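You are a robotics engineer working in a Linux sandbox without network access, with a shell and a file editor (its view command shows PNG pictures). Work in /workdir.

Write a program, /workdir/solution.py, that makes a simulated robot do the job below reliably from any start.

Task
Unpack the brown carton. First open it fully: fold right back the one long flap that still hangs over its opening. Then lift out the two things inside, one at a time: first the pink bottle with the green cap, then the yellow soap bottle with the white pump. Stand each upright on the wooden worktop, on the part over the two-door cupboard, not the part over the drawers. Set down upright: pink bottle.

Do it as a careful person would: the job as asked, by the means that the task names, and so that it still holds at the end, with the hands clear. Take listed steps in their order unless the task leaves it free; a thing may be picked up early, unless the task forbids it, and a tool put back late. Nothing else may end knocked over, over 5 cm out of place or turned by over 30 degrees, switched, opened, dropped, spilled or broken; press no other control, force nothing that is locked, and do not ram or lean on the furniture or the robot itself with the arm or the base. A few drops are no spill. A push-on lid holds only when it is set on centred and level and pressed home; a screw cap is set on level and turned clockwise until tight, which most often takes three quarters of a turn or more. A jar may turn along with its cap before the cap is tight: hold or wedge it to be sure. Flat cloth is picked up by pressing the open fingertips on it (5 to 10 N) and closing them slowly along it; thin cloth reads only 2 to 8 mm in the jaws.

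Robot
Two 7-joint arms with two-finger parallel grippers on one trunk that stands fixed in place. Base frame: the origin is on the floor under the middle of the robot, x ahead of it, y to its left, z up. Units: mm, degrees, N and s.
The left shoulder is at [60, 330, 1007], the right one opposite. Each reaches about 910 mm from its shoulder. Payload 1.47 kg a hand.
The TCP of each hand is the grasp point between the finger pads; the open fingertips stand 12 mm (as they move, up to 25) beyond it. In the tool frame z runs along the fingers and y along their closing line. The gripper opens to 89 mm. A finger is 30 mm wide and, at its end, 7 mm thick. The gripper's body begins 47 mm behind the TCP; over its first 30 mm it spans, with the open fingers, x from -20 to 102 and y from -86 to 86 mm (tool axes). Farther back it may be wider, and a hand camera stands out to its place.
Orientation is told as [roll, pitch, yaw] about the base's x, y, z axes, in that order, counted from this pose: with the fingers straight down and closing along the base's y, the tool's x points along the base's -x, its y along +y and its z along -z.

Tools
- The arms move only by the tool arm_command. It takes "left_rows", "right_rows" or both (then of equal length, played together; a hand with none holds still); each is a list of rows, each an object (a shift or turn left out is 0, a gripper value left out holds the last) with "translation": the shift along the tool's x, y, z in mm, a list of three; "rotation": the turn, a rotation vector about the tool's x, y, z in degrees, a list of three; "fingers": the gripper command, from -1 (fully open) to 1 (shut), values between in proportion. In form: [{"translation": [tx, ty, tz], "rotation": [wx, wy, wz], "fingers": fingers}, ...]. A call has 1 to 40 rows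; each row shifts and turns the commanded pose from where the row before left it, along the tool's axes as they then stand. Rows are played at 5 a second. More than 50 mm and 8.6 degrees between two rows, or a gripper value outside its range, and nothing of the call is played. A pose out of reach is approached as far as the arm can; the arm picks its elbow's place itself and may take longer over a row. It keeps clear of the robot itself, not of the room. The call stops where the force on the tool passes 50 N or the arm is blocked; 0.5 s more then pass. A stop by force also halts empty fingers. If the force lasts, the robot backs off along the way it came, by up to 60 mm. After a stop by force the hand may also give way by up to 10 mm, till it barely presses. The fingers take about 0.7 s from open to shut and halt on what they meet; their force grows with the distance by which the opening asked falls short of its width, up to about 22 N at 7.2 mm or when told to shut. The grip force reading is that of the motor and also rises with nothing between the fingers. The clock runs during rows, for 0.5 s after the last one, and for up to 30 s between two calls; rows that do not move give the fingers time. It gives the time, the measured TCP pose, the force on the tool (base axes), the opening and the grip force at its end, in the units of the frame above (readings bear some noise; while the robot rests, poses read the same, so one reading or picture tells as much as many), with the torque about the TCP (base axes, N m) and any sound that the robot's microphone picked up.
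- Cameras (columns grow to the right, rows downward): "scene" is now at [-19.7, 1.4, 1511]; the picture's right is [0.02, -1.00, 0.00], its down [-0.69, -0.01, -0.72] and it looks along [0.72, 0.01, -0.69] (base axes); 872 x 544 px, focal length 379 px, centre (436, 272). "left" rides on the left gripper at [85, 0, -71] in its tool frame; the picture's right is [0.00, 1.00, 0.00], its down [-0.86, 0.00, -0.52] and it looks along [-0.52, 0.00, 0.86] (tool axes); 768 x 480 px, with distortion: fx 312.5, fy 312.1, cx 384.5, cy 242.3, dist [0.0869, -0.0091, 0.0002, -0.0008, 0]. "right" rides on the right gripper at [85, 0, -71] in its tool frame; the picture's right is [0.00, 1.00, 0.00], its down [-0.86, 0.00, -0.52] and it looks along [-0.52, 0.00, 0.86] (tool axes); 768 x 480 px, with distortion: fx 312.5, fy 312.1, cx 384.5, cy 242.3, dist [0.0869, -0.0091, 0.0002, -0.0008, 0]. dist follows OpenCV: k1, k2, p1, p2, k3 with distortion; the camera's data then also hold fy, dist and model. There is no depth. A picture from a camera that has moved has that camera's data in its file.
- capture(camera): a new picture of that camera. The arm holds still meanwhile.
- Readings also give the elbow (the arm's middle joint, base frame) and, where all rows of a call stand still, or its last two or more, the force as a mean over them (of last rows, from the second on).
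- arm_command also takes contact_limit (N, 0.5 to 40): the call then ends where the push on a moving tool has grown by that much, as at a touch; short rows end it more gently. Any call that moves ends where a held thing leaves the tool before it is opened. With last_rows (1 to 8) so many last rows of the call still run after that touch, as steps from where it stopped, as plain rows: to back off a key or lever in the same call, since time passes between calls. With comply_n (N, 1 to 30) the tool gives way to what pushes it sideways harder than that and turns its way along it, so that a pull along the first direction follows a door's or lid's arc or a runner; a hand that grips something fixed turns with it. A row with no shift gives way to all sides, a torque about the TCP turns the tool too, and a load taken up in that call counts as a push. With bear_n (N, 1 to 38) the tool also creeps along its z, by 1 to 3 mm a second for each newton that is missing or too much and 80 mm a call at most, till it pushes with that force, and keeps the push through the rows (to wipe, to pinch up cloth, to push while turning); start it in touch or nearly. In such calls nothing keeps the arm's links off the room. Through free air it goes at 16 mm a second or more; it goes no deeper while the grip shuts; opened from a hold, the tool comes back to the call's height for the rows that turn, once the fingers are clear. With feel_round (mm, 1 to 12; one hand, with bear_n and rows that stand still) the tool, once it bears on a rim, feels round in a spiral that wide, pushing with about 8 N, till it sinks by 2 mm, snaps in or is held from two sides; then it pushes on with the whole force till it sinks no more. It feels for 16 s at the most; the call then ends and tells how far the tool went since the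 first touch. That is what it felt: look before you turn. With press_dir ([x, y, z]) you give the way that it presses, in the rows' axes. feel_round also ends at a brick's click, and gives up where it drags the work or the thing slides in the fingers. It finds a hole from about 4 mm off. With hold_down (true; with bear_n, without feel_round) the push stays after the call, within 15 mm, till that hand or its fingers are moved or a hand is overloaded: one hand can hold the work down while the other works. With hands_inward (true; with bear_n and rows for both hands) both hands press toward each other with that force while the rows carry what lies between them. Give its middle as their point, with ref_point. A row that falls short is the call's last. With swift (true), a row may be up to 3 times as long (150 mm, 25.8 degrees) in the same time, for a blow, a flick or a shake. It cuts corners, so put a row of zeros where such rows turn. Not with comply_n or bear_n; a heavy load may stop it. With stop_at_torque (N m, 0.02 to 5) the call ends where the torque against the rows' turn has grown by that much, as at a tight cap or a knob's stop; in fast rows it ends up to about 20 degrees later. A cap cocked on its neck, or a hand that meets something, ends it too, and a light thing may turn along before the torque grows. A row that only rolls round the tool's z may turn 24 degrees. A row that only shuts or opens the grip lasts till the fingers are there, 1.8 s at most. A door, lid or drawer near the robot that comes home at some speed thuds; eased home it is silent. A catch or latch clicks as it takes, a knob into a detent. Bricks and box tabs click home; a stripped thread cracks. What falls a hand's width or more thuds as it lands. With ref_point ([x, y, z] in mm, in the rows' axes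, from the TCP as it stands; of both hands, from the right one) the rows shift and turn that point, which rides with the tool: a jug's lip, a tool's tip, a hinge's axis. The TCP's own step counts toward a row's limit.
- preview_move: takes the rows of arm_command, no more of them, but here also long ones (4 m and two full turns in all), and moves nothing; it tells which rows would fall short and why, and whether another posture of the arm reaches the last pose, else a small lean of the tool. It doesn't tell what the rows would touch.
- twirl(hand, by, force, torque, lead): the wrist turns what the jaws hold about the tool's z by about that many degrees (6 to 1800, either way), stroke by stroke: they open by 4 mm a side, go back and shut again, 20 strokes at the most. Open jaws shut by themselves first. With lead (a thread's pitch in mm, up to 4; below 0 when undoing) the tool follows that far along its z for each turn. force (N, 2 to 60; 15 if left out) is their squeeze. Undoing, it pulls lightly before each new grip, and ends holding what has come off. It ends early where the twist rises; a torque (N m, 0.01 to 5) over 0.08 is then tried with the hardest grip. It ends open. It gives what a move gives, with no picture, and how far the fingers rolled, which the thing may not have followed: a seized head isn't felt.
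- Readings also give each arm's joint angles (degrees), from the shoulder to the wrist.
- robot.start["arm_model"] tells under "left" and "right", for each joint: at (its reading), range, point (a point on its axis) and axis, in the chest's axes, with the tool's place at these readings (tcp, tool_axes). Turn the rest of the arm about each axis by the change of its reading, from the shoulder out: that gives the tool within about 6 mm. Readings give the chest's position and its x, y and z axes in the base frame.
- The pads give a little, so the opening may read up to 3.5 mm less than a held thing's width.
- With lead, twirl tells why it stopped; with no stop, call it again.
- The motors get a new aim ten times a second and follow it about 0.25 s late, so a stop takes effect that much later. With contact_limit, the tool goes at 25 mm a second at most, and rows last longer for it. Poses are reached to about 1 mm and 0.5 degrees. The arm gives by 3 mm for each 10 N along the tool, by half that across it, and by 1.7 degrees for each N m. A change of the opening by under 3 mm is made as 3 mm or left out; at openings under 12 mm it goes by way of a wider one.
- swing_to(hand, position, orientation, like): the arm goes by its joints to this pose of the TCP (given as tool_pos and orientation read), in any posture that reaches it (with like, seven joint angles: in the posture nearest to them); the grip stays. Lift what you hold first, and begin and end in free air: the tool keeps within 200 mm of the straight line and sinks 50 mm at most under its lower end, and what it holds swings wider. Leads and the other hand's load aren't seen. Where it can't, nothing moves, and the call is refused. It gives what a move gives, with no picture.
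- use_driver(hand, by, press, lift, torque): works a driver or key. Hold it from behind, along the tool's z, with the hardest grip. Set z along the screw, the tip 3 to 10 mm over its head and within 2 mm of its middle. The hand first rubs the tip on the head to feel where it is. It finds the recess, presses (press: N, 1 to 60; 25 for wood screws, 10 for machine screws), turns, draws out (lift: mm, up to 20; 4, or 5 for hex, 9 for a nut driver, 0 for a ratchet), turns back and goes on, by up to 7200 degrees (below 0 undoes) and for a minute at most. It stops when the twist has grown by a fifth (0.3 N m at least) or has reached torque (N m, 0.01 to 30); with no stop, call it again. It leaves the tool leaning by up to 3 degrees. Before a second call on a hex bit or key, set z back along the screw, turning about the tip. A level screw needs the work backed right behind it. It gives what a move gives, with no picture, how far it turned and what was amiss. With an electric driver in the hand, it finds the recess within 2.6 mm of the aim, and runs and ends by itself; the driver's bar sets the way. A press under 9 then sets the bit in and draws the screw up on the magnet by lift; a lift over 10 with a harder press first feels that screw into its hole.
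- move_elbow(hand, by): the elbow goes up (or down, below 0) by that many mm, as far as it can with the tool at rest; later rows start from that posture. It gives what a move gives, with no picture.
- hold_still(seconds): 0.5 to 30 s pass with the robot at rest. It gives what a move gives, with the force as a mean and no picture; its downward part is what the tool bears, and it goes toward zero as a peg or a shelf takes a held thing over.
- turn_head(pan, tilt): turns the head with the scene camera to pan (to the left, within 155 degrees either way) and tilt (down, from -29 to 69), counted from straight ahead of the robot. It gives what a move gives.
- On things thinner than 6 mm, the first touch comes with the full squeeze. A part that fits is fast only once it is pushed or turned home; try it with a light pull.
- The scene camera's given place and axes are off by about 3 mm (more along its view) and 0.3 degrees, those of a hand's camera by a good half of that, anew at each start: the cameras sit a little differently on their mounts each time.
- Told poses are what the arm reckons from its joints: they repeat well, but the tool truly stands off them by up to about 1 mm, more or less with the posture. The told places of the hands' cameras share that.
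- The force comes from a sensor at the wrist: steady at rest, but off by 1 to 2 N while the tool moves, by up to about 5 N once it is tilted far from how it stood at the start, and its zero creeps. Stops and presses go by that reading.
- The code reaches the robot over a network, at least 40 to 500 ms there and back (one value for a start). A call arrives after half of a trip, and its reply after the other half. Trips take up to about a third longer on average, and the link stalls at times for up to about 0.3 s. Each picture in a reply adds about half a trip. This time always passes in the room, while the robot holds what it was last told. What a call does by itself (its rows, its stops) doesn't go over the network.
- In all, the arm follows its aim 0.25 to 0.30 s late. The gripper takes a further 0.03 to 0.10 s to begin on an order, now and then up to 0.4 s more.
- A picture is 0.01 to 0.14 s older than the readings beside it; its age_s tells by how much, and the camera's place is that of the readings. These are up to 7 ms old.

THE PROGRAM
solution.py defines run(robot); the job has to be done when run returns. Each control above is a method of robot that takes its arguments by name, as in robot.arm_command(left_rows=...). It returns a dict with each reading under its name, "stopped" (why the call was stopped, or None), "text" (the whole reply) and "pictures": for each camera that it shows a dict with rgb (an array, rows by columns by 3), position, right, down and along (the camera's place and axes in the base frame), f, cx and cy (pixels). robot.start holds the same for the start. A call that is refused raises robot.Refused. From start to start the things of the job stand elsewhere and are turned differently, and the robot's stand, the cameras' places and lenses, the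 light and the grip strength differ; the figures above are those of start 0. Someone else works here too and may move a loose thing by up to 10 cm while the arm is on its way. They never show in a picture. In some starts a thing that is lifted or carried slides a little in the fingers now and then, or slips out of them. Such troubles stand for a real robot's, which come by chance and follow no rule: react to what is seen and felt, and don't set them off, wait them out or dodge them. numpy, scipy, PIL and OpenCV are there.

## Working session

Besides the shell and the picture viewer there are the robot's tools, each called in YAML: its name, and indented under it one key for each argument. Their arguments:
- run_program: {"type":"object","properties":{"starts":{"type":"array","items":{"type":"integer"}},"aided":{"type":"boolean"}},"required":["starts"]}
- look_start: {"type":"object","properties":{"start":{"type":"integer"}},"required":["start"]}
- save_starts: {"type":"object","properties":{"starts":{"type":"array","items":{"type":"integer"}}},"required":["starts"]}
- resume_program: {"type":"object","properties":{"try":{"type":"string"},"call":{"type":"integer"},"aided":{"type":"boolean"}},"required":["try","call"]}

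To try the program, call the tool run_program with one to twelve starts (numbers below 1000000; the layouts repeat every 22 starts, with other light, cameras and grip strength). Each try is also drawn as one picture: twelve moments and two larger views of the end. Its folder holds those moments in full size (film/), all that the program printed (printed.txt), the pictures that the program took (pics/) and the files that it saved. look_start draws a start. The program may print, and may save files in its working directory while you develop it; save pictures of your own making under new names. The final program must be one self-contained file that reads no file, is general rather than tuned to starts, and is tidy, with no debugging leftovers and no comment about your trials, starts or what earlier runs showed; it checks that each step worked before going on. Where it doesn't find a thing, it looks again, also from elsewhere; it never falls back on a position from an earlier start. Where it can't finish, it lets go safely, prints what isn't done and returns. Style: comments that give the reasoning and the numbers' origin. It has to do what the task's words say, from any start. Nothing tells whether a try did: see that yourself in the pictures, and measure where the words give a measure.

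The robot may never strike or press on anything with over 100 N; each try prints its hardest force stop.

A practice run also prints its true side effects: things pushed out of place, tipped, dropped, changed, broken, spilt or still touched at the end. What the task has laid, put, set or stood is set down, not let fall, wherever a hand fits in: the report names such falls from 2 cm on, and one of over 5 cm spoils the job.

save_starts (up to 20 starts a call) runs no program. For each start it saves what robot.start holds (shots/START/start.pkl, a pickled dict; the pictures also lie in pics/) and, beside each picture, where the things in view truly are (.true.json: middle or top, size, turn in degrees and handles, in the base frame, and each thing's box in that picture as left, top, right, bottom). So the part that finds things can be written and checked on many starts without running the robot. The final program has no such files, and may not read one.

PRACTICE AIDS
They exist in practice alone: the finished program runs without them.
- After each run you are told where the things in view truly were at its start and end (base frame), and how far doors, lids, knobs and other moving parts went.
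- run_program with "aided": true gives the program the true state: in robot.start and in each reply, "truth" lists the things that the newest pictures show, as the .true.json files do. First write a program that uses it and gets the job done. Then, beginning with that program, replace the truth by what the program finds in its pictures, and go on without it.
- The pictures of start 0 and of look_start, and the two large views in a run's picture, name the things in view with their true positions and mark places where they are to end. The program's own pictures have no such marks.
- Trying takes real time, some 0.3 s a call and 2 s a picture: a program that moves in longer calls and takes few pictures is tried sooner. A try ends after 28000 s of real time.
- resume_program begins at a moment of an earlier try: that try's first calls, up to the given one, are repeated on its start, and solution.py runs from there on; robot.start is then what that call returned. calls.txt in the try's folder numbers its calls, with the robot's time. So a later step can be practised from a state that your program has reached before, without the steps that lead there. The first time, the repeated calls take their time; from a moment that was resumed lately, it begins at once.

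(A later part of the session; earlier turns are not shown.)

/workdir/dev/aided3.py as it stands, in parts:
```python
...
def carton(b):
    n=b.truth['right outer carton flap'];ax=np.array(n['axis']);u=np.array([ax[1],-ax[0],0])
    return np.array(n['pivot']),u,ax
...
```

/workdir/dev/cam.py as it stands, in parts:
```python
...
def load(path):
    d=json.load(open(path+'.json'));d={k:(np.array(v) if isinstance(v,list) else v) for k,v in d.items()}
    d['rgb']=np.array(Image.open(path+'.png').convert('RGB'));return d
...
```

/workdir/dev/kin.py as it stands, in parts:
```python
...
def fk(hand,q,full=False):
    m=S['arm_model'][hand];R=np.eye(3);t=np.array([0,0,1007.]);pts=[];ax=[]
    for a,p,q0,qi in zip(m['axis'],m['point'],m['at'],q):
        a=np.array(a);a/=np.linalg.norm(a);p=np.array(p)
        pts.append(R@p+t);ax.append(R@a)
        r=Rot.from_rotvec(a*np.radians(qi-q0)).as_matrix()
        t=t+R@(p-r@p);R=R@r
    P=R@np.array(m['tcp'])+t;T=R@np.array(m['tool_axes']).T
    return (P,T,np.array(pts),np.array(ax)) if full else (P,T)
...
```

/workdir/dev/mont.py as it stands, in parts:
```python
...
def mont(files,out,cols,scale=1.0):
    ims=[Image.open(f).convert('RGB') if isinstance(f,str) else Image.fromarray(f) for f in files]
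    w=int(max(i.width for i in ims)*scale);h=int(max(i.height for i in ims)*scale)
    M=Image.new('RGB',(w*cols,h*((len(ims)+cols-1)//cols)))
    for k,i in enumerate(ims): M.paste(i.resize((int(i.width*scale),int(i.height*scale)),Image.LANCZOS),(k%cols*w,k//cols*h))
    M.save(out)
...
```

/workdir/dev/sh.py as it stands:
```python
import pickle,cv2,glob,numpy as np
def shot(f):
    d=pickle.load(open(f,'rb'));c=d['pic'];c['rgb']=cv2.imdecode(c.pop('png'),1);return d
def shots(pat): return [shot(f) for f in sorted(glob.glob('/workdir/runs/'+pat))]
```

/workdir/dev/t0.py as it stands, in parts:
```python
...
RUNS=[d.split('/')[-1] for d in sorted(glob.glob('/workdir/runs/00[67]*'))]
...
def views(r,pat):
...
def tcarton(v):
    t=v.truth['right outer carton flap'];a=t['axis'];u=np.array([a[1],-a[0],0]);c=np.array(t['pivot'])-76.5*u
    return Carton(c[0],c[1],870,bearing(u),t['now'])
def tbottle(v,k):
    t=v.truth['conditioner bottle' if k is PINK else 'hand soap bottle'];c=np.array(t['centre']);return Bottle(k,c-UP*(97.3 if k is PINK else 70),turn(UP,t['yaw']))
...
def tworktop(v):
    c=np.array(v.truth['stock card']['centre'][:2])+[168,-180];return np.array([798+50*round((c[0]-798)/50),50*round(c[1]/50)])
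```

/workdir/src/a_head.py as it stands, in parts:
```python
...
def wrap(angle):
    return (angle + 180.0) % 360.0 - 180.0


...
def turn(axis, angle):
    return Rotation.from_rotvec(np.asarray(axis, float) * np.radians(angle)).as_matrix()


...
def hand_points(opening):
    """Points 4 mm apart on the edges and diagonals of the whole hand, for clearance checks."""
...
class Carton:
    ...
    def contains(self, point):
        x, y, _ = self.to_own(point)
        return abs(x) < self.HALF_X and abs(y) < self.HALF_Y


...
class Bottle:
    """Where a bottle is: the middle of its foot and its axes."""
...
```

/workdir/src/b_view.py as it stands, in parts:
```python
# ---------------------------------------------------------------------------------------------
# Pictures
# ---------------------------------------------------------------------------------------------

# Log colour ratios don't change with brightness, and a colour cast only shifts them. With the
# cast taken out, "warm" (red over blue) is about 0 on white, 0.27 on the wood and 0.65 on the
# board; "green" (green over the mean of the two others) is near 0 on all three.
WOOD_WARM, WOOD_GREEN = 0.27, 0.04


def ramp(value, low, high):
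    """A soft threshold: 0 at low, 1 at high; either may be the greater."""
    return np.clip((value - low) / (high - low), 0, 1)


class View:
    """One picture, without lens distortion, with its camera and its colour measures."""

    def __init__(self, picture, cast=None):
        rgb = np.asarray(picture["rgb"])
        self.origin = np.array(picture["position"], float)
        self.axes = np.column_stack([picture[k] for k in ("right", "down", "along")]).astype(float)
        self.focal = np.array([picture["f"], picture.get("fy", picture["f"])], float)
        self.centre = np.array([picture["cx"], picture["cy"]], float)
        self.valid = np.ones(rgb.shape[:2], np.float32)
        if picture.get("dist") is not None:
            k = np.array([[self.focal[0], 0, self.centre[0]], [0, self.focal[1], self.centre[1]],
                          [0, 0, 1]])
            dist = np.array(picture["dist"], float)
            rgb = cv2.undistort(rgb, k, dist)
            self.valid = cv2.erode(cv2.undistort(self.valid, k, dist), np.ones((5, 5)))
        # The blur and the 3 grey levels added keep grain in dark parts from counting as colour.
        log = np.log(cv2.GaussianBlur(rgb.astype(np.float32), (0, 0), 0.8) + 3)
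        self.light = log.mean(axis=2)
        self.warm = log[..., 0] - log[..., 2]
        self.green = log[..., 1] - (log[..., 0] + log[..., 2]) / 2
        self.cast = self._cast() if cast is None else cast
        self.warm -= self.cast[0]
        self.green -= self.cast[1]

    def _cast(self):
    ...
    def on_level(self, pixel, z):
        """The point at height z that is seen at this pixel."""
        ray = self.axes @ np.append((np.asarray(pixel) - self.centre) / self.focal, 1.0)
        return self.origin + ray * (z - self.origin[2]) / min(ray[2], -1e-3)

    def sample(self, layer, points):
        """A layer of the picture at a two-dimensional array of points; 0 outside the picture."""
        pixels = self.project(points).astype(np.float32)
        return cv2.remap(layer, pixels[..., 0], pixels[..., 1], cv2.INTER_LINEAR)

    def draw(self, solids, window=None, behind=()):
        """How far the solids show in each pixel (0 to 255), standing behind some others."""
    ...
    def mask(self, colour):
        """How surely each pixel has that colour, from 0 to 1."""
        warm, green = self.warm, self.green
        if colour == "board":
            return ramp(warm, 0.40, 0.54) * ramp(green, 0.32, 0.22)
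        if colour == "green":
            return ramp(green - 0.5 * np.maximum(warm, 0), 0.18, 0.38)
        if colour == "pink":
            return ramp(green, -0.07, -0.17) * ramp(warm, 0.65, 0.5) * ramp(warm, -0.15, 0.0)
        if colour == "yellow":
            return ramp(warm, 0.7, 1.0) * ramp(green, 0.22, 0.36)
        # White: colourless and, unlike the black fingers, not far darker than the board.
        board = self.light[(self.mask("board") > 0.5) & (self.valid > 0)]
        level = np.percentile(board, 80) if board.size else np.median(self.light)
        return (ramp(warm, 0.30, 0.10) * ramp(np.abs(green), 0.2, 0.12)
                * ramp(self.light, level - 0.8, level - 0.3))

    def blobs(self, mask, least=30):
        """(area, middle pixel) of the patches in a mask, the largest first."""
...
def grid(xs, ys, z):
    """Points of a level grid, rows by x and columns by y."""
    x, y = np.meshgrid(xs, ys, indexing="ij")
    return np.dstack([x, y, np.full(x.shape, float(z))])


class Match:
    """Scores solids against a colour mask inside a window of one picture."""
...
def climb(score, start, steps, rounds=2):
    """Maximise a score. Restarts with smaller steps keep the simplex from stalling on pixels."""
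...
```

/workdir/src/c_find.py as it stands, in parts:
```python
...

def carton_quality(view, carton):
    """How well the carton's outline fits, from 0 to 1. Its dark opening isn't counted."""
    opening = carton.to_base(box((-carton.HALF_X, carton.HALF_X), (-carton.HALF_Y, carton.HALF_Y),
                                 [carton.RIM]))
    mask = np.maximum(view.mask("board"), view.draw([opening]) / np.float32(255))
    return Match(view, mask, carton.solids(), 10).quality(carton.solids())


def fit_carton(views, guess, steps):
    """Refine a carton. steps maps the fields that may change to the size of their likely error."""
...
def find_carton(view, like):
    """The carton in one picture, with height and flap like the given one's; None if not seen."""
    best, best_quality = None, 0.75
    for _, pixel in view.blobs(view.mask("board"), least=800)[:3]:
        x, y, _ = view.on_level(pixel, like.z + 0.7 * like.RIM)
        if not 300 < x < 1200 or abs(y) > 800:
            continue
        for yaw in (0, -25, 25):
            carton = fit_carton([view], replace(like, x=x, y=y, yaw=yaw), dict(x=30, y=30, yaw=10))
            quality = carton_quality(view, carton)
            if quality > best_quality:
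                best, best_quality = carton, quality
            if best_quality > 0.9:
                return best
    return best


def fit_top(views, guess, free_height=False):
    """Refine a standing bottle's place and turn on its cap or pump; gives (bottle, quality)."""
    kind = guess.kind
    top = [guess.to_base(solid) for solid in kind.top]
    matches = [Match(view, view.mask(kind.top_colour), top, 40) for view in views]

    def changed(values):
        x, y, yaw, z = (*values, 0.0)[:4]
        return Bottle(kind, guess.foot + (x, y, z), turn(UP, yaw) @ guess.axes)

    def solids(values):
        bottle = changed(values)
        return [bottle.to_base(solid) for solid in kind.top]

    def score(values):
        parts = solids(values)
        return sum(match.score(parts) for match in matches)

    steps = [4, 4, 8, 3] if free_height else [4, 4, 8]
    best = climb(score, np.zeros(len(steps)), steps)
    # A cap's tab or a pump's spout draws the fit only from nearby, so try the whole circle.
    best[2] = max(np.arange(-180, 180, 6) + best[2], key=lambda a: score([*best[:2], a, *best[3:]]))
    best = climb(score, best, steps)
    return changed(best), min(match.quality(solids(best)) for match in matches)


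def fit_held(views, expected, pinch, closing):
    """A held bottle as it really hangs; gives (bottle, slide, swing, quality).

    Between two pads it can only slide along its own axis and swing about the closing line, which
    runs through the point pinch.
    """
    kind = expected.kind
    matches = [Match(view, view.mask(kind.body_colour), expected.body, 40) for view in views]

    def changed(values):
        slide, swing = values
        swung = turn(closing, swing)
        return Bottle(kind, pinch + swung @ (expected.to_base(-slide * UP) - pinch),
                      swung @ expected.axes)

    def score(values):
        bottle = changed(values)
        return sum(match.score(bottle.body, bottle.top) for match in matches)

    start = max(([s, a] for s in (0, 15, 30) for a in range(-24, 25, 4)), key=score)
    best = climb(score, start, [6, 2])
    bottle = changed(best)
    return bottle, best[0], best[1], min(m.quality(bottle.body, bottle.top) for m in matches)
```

View /workdir/viz/a.png

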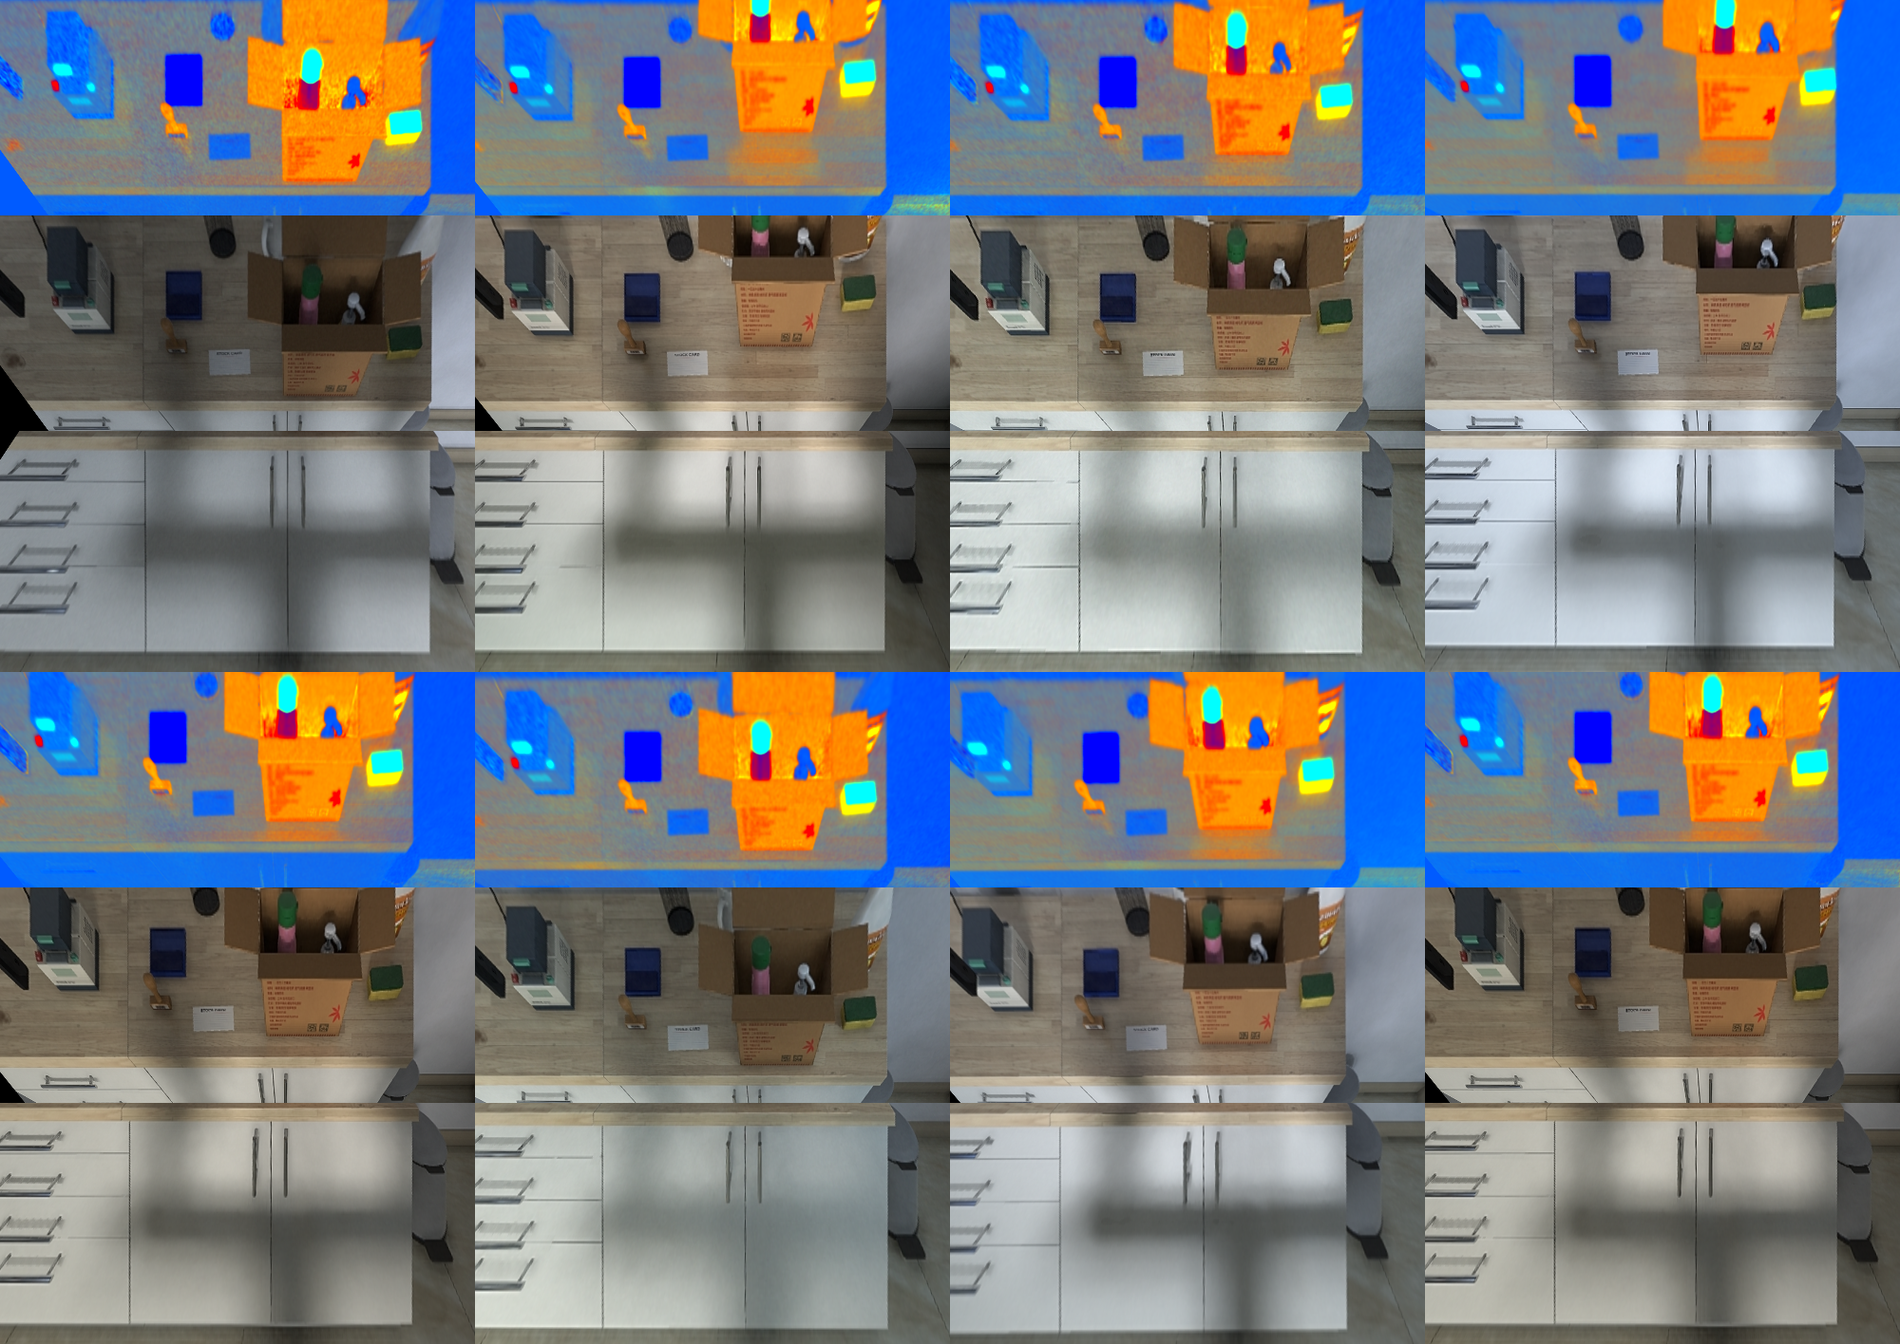

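```bash
cd /workdir; python - <<'E'
s=open('src/b_view.py').read()
s=s.replace('''        if colour == "green":''','''        if colour == "wood":
            return (ramp(np.abs(warm - WOOD_WARM - 0.03), 0.19, 0.13)
                    * ramp(np.abs(green - WOOD_GREEN), 0.12, 0.07))
        if colour == "green":''')
open('src/b_view.py','w').write(s)
s=open('src/c_find.py').read()
a=s.index('def fit_top');b=s.index('def fit_held')
s=s[:a]+'''def fit_top(views, guess, any_yaw=False):
    """Refine a standing bottle's place and turn on its cap or pump; gives (bottle, quality)."""
    kind = guess.kind
    tops = [Match(view, view.mask(kind.top_colour), guess.top, 40) for view in views]

    def changed(values):
        x, y, yaw = values
        return Bottle(kind, guess.foot + (x, y, 0), turn(UP, yaw) @ guess.axes)

    def score(values):
        top = changed(values).top
        return sum(match.score(top) for match in tops)

    best = climb(score, [0, 0, 0], [4, 4, 6])
    if any_yaw:
        # A tab or a spout draws the fit only from nearby, so try the whole circle. The tab is
        # tiny, so the oval body has a say too.
        body = Match(views[0], views[0].mask(kind.body_colour), changed(best).body, 40)
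        circle = [(best[0], best[1], yaw) for yaw in range(-180, 180, 6)]
        best = max(circle, key=lambda v: score(v) + body.score(changed(v).body, changed(v).top))
        best = climb(score, best, [3, 3, 4])
    bottle = changed(best)
    return bottle, min(match.quality(bottle.top) for match in tops)


def find_bottle(view, kind, carton):
    """The bottle of this kind that stands in the carton; None if it isn't seen."""
    floor = carton.z + carton.FLOOR
    best, best_quality = None, GOOD_TOP
    for _, pixel in view.blobs(view.mask(kind.top_colour)):
        crown = view.on_level(pixel, floor + kind.height - 8)     # a patch's middle lies lower
        if carton.contains(crown):
            guess = Bottle(kind, np.array([crown[0], crown[1], floor]), carton.axes)
            bottle, quality = fit_top([view], guess, any_yaw=True)
            if quality > best_quality:
                best, best_quality = bottle, quality
    return best


'''+s[b:]
s=s.replace('''def carton_quality''','''# Overlap over union below which a fit isn't believed. A true carton, cap or pump gives over 0.9.
# A body gives about 0.8, as labels and highlights lack its colour.
GOOD_CARTON, GOOD_TOP, GOOD_BODY = 0.8, 0.72, 0.55


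def carton_quality''').replace("best, best_quality = None, 0.75","best, best_quality = None, GOOD_CARTON")
s+='''

# ---------------------------------------------------------------------------------------------
# The worktop
# ---------------------------------------------------------------------------------------------

SLAB, OVERHANG = 30.0, 20.0        # the worktop's thickness, and its lip beyond the doors


def front_edge(view, z):
    """The worktop's front edge as the line x = offset + slope * y; None if it isn't seen.

    What shows best is the slab's lower edge, where the white fronts turn into wood.
    """
    wood, xs = view.mask("wood"), np.arange(300, 800, 2.0)
    found = []
    for slope in np.arange(-0.2, 0.21, 0.01):
        points = grid(xs, np.arange(-450, 650, 10.0), z - SLAB)
        points[..., 0] += slope * points[..., 1]
        share = view.sample(wood, points).mean(axis=1)
        rise = share[6:] - share[:-6]
        found.append((rise.max(), xs[3 + rise.argmax()], slope))
    rise, offset, slope = max(found)
    return (offset, slope) if rise > 0.3 else None


def cupboard_span(view, z, edge):
    """The two ends (y) of the two-door cupboard; None if it isn't seen.

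    Its middle lies between two upright handles close together, which drawers don't have. The next
    gap that runs down the whole front is where it ends, and its other door is as wide.
    """
    ys, depths = np.arange(-800, 900, 3.0), np.arange(80, 600, 6.0)
    y, depth = np.meshgrid(ys, depths)
    light = view.sample(view.light, np.dstack([edge[0] + OVERHANG + edge[1] * y, y, z - depth]))
    lines = cv2.morphologyEx(light, cv2.MORPH_BLACKHAT, np.ones((1, 9), np.uint8))
    lines = cv2.dilate(lines, np.ones((1, 3), np.uint8))
    gaps = np.percentile(lines, 30, axis=0)
    handles = np.percentile(lines[depths < 250], 30, axis=0) - np.median(lines[depths > 350], axis=0)
    apart = ys[None, :] - ys[:, None]
    pairs = np.minimum(handles[None, :], handles[:, None]) * ((apart > 50) & (apart < 160))
    first, second = np.unravel_index(pairs.argmax(), pairs.shape)
    middle = (ys[first] + ys[second]) / 2
    gaps = gaps * (np.abs(np.abs(ys - middle) - 425) < 175)       # a door is 250 to 600 wide
    if pairs.max() < 0.1 or gaps.max() < 0.03:
        return None
    half = abs(ys[gaps.argmax()] - middle)
    return middle - half, middle + half


class Worktop:
    """A map of the worktop over the cupboard: where the wood is bare, how high things may stand."""

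    CELL, DEPTH = 4.0, 440.0       # the arms don't reach farther back than that

    def __init__(self, z, edge, span):
        self.z = z
        front = edge[0] + edge[1] * np.array(span)
        self.points = grid(np.arange(front.min() - 20, front.max() + self.DEPTH, self.CELL),
                           np.arange(span[0] - 20, span[1] + 20, self.CELL), z)
        x, y = self.points[..., 0], self.points[..., 1]
        self.inside = ((x > edge[0] + edge[1] * y) & (x < x.max())
                       & (y > span[0]) & (y < span[1]))
        self.bare = np.zeros(x.shape, bool)
        self.height = np.zeros(x.shape, np.float32)

    def update(self, view):
        """Take in a picture from the head; what is hidden in it stays as it was."""
        wood = cv2.medianBlur(view.mask("wood"), 5)
        seen = view.sample(view.valid, self.points) > 0.99
        self.bare[seen] = view.sample(wood, self.points)[seen] > 0.5
        # A thing can't be higher than the first line of sight over it that ends on wood.
        standing, height = self.inside & ~self.bare, np.zeros_like(self.height)
        for level in range(10, 320, 10):
            height[standing] = level
            standing = standing & (view.sample(wood, self.points + level * UP) < 0.5)
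        self.height[seen] = height[seen]

    def cells(self, points):
        index = np.round((points[..., :2] - self.points[0, 0, :2]) / self.CELL).astype(int)
        index = np.clip(index, 0, np.array(self.bare.shape) - 1)
        return index[..., 0], index[..., 1]

    def room(self, carton):
        """Each cell's distance from the nearest thing, edge or overhanging flap."""
        free = (self.bare & self.inside).astype(np.uint8)
        for solid in carton.solids():
            rows, columns = self.cells(solid)
            cv2.fillConvexPoly(free, cv2.convexHull(np.int32(np.column_stack([columns, rows]))), 0)
        return cv2.distanceTransform(free, cv2.DIST_L2, cv2.DIST_MASK_PRECISE) * self.CELL

    def headroom(self, points):
        """How far the lowest of these points stays over the things within 12 mm of it."""
        height = cv2.dilate(self.height, np.ones((7, 7), np.uint8))
        return float(np.min(points[:, 2] - self.z - height[self.cells(points)]))
'''
open('src/c_find.py','w').write(s)
E
cat > /tmp/t6.py <<'E'
exec(open('/workdir/dev/t0.py').read())
import time
ims=[]
for r in RUNS:
    v=views(r,'04_*')[0];o=views(r,'03_*')[0];c=tworktop(v)
    ch=fit_carton([o],tcarton(o),dict(x=4,y=4,z=4,yaw=2));cs=fit_carton([v],ch,dict(x=5,y=5));v.origin=v.origin+ch.foot-cs.foot
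    t0=time.time();e=front_edge(v,ch.z);sp=cupboard_span(v,ch.z,e);W=Worktop(ch.z,e,sp);W.update(v);room=W.room(ch);t1=time.time()
    out=[]
    for k,h in((PINK,'left'),(SOAP,'right')):
      for w in(o,views(r,'*_look_'+h)[0]):
        b=find_bottle(w,k,ch);t=tbottle(w,k);out.append(None if b is None else np.r_[b.foot-t.foot,wrap(b.yaw-t.yaw)][[0,1,3]])
    print(r.ljust(12),round(e[0]-c[0]+280),round(e[1],2),np.array(sp)-c[1],round(t1-t0,2),*out)
    im=v.sample(v.rgb,W.points);im2=np.dstack([np.clip(W.height*.8,0,255),np.clip(room*4,0,255),(room>50)*255]).astype(np.uint8)
    ims.append(np.vstack([im[::-1,::-1],im2[::-1,::-1]]))
mont(ims,'/workdir/viz/a.png',5,1.6)
E
python /tmp/t6.py
```

```text
006_start11  -18 0.0 [-443.  439.] 0.11 [ 2.1  0.5 -2.3] [ 0.5  1.  -1.6] [ 1.2 -2.  -1.2] [1.2 0.  0.2]
006_start18  -10 -0.01 [-436.  434.] 0.09 [ 1.2  3.2 -1.9] [ 2.8 -2.9  2.7] [ 1.2  0.7 -0.7] [-0.2  2.1  0.4]
006_start21  -8 0.0 [-436.  437.] 0.1 [ 1.8  2.4 -1.3] [-0.5  0.6 -3.1] [ 2.2 -0.1 -1.2] [1.8 1.8 0.3]
006_start9   -12 0.0 [-442.  437.] 0.09 [ 1.9  1.9 -1.8] [ 1.2  1.7 -0.1] [ 2.  -0.6 -1. ] [1.9 2.  0.4]
007_start1   -12 0.0 [-436.  434.] 0.1 [ 0.4  3.  -1.4] [-0.7 -2.7  1.1] [ 0.9  0.5 -0.8] [-0.2  0.9  0.6]
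007_start10  -12 -0.01 [-433.  428.] 0.08 [ 0.8  0.1 -1.5] [1.  0.  1.1] [ 0.5 -2.5 -1.2] [ 1.9 -0.9 -0. ]
007_start12  -12 0.0 [-436.  428.] 0.1 [ 2.8  0.8 -2. ] [-1.4 -2.3  0.6] [ 2.5 -2.1 -1.3] [ 2.5  0.1 -0. ]
007_start2   -14 0.0 [-440.  433.] 0.1 [ 2.1  0.6 -2.5] [ 0.1 -1.3 -2.5] [ 2.4 -1.9 -1.4] [2.  0.3 0.6]
007_start3   -16 0.0 [-442.  437.] 0.1 [-2.5  2.1 -0.8] [ 1.7 -0.4 -2.5] [-2.3 -0.2 -0.7] [-2.5 -0.2  0.6]
007_start4   -16 -0.01 [-430.  431.] 0.1 [-0.3  3.4 -1. ] [ 0.5 -0.8 -0.6] [-0.   1.1 -0.3] [-0.8  1.8  0.4]
007_start5   -14 0.0 [-430.  434.] 0.1 [ 2.   4.1 -1.9] [ 0.4 -2.3 -1.7] [ 1.2  1.5 -1.4] [0.4 2.8 0.4]
007_start6   -14 0.01 [-436.  437.] 0.1 [ 0.5  0.4 -1.2] [ 2.  -3.1  0.6] [ 0.3 -1.9 -1.1] [ 0.  -0.6  0.2]
007_start7   -14 0.0 [-432.  432.] 0.1 [ 2.9  3.  -1.4] [ 1.2 -2.1 -2.1] [ 2.8  0.5 -1. ] [1.8 1.9 0.1]
007_start8   -10 0.0 [-439.  437.] 0.16 [ 4.1  1.2 -1.9] [-0.1 -1.3  0.6] [ 4.  -1.8 -1. ] [3.3 1.5 0.9]
```

View /workdir/viz/a.png

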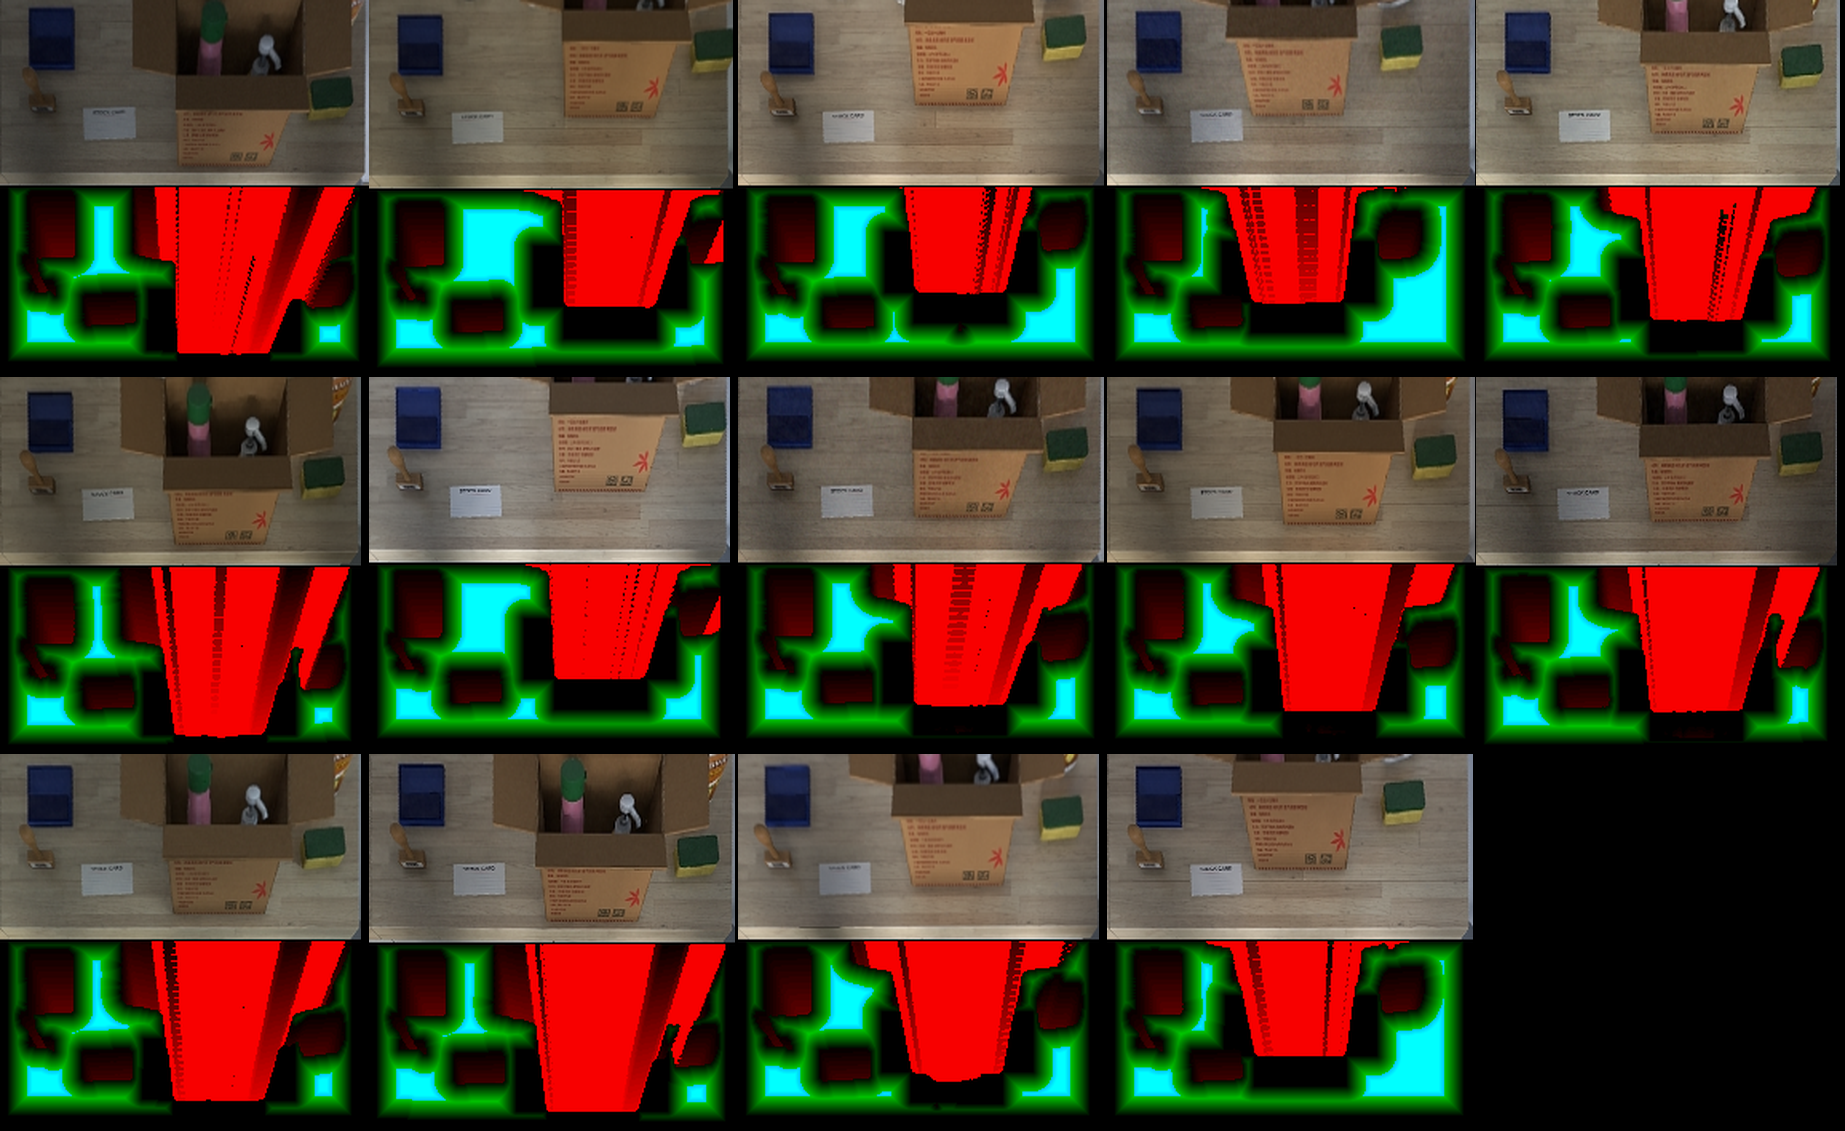

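```bash
cd /workdir; python - <<'E'
import pickle
d=pickle.load(open('shots/5/start.pkl','rb'));print(d.keys());print(d['arm_model']['left'])
import glob,numpy as np
for k in ('left_tool_pos','right_tool_pos','left_orientation','right_orientation','chest position'):
    a=np.array([pickle.load(open(f,'rb'))[k] for f in glob.glob('shots/*/start.pkl')]);print(k,a.min(0),a.max(0))
s=open('src/c_find.py').read()
s=s.replace("SLAB, OVERHANG = 30.0, 20.0 ","SLAB, OVERHANG = 42.0, 20.0 ")
s=s.replace('''    def update(self, view):''','''    def update(self, view, carton):''')
s=s.replace('''        # A thing can't be higher than the first line of sight over it that ends on wood.
        standing, height = self.inside & ~self.bare, np.zeros_like(self.height)
''','''        # A thing ends below the first line of sight over it that meets wood or the carton.
        past = np.maximum(wood, view.draw(carton.solids()) / np.float32(255))
        standing, height = self.inside & ~self.bare, np.zeros_like(self.height)
''').replace("(view.sample(wood, self.points + level * UP) < 0.5)","(view.sample(past, self.points + level * UP) < 0.5)")
open('src/c_find.py','w').write(s)
E
sed -i 's/W.update(v)/W.update(v,ch)/' /tmp/t6.py; python /tmp/t6.py | cut -c1-45
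cat > /tmp/t7.py <<'E'
exec(open('/workdir/dev/t0.py').read())
for k,h in((PINK,'left'),(SOAP,'right')):
  o=[]
  for r in RUNS:
    v=views(r,'*_placed_'+h)[0];t=tbottle(v,k);b,q=fit_top([v],t);o.append((round(q,2),round(np.linalg.norm(b.foot-t.foot))))
  print([(float(a),b) for a,b in o])
print(len(hand_points(42)))
E
python /tmp/t7.py
```

```text
dict_keys(['stopped', 'text', 'time_s', 'left_tool_pos', 'left_orientation', 'left_force', 'left_moment', 'left_opening', 'left_gripper_force', 'left_joint angles', 'left_elbow', 'right_tool_pos', 'right_orientation', 'right_force', 'right_moment', 'right_opening', 'right_gripper_force', 'right_joint angles', 'right_elbow', 'chest position', 'chest axes', 'head pan, tilt', 'pictures', 'arm_model'])
{'at': [35.62, -11.66, -2.05, 83.64, -0.43, 107.99, -146.51], 'range': [[-175.0, 175.0], [-116.0, 118.0], [-175.0, 175.0], [-3.0, 181.0], [-175.0, 175.0], [-95.0, 178.0], [-175.0, 175.0]], 'point': [[60.0, 330.0, 0.0], [60.0, 330.0, 0.0], [11.9, 364.5, 287.0], [54.7, 336.1, 297.6], [306.7, 170.1, 477.2], [306.7, 170.1, 477.2], [370.2, 128.1, 380.2]], 'axis': [[0.0, 0.0, -1.0], [0.5825, 0.8129, 0.0], [0.1642, -0.1177, -0.9794], [0.5536, 0.8327, -0.0072], [-0.7932, 0.5247, -0.3092], [0.5517, 0.834, -0.0001], [-0.0002, 0.0003, 1.0]], 'slides': [False, False, False, False, False, False, False], 'tcp': [370.2, 128.1, 230.4], 'tool_axes': [[-1.0, -0.0001, -0.0002], [-0.0001, 1.0, -0.0003], [0.0002, -0.0003, -1.0]]}
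left_tool_pos [ 279.3   65.9 1236.9] [ 378.4  183.5 1318.9]
right_tool_pos [ 273.1 -212.8 1236.7] [ 373.6  -99.3 1320.5]
left_orientation [-0.1 -0.2 -0.1] [0.1 0.1 0.4]
right_orientation [-0.2 -0.2 -0.3] [0.2 0.2 0.2]
chest position [-1.0000e-01 -2.0000e-01  1.0068e+03] [2.0000e-01 2.0000e-01 1.0073e+03]
006_start11  -8 0.0 [-449.  448.] 0.08 [ 2.1 
006_start18  0 0.0 [-448.  449.] 0.08 [ 1.2  
006_start21  -2 0.0 [-439.  440.] 0.09 [ 1.8 
006_start9   -4 0.0 [-448.  443.] 0.08 [ 1.9 
007_start1   -2 0.0 [-439.  443.] 0.11 [ 0.4 
007_start10  -2 -0.01 [-442.  437.] 0.11 [ 0.
007_start12  2 0.0 [-445.  440.] 0.1 [ 2.8  0
007_start2   -6 0.0 [-449.  439.] 0.09 [ 2.1 
007_start3   -8 0.0 [-448.  443.] 0.1 [-2.5  
007_start4   -8 0.0 [-442.  443.] 0.11 [-0.3 
007_start5   -6 0.0 [-433.  440.] 0.1 [ 2.   
007_start6   -4 0.01 [-445.  446.] 0.1 [ 0.5 
007_start7   -4 0.0 [-435.  441.] 0.13 [ 2.9 
007_start8   0 0.0 [-448.  446.] 0.1 [ 4.1  1
[(0.93, 2), (0.9, 2), (0.92, 2), (0.0, 0), (0.92, 1), (0.94, 2), (0.92, 2), (0.94, 2), (0.93, 1), (0.92, 0), (0.94, 2), (0.93, 3), (0.95, 1), (0.9, 2)]
[(0.72, 2), (0.67, 2), (0.73, 2), (0.73, 1), (0.65, 2), (0.66, 3), (0.71, 2), (0.68, 2), (0.65, 4), (0.64, 2), (0.67, 1), (0.66, 2), (0.67, 0), (0.74, 2)]
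3069
```

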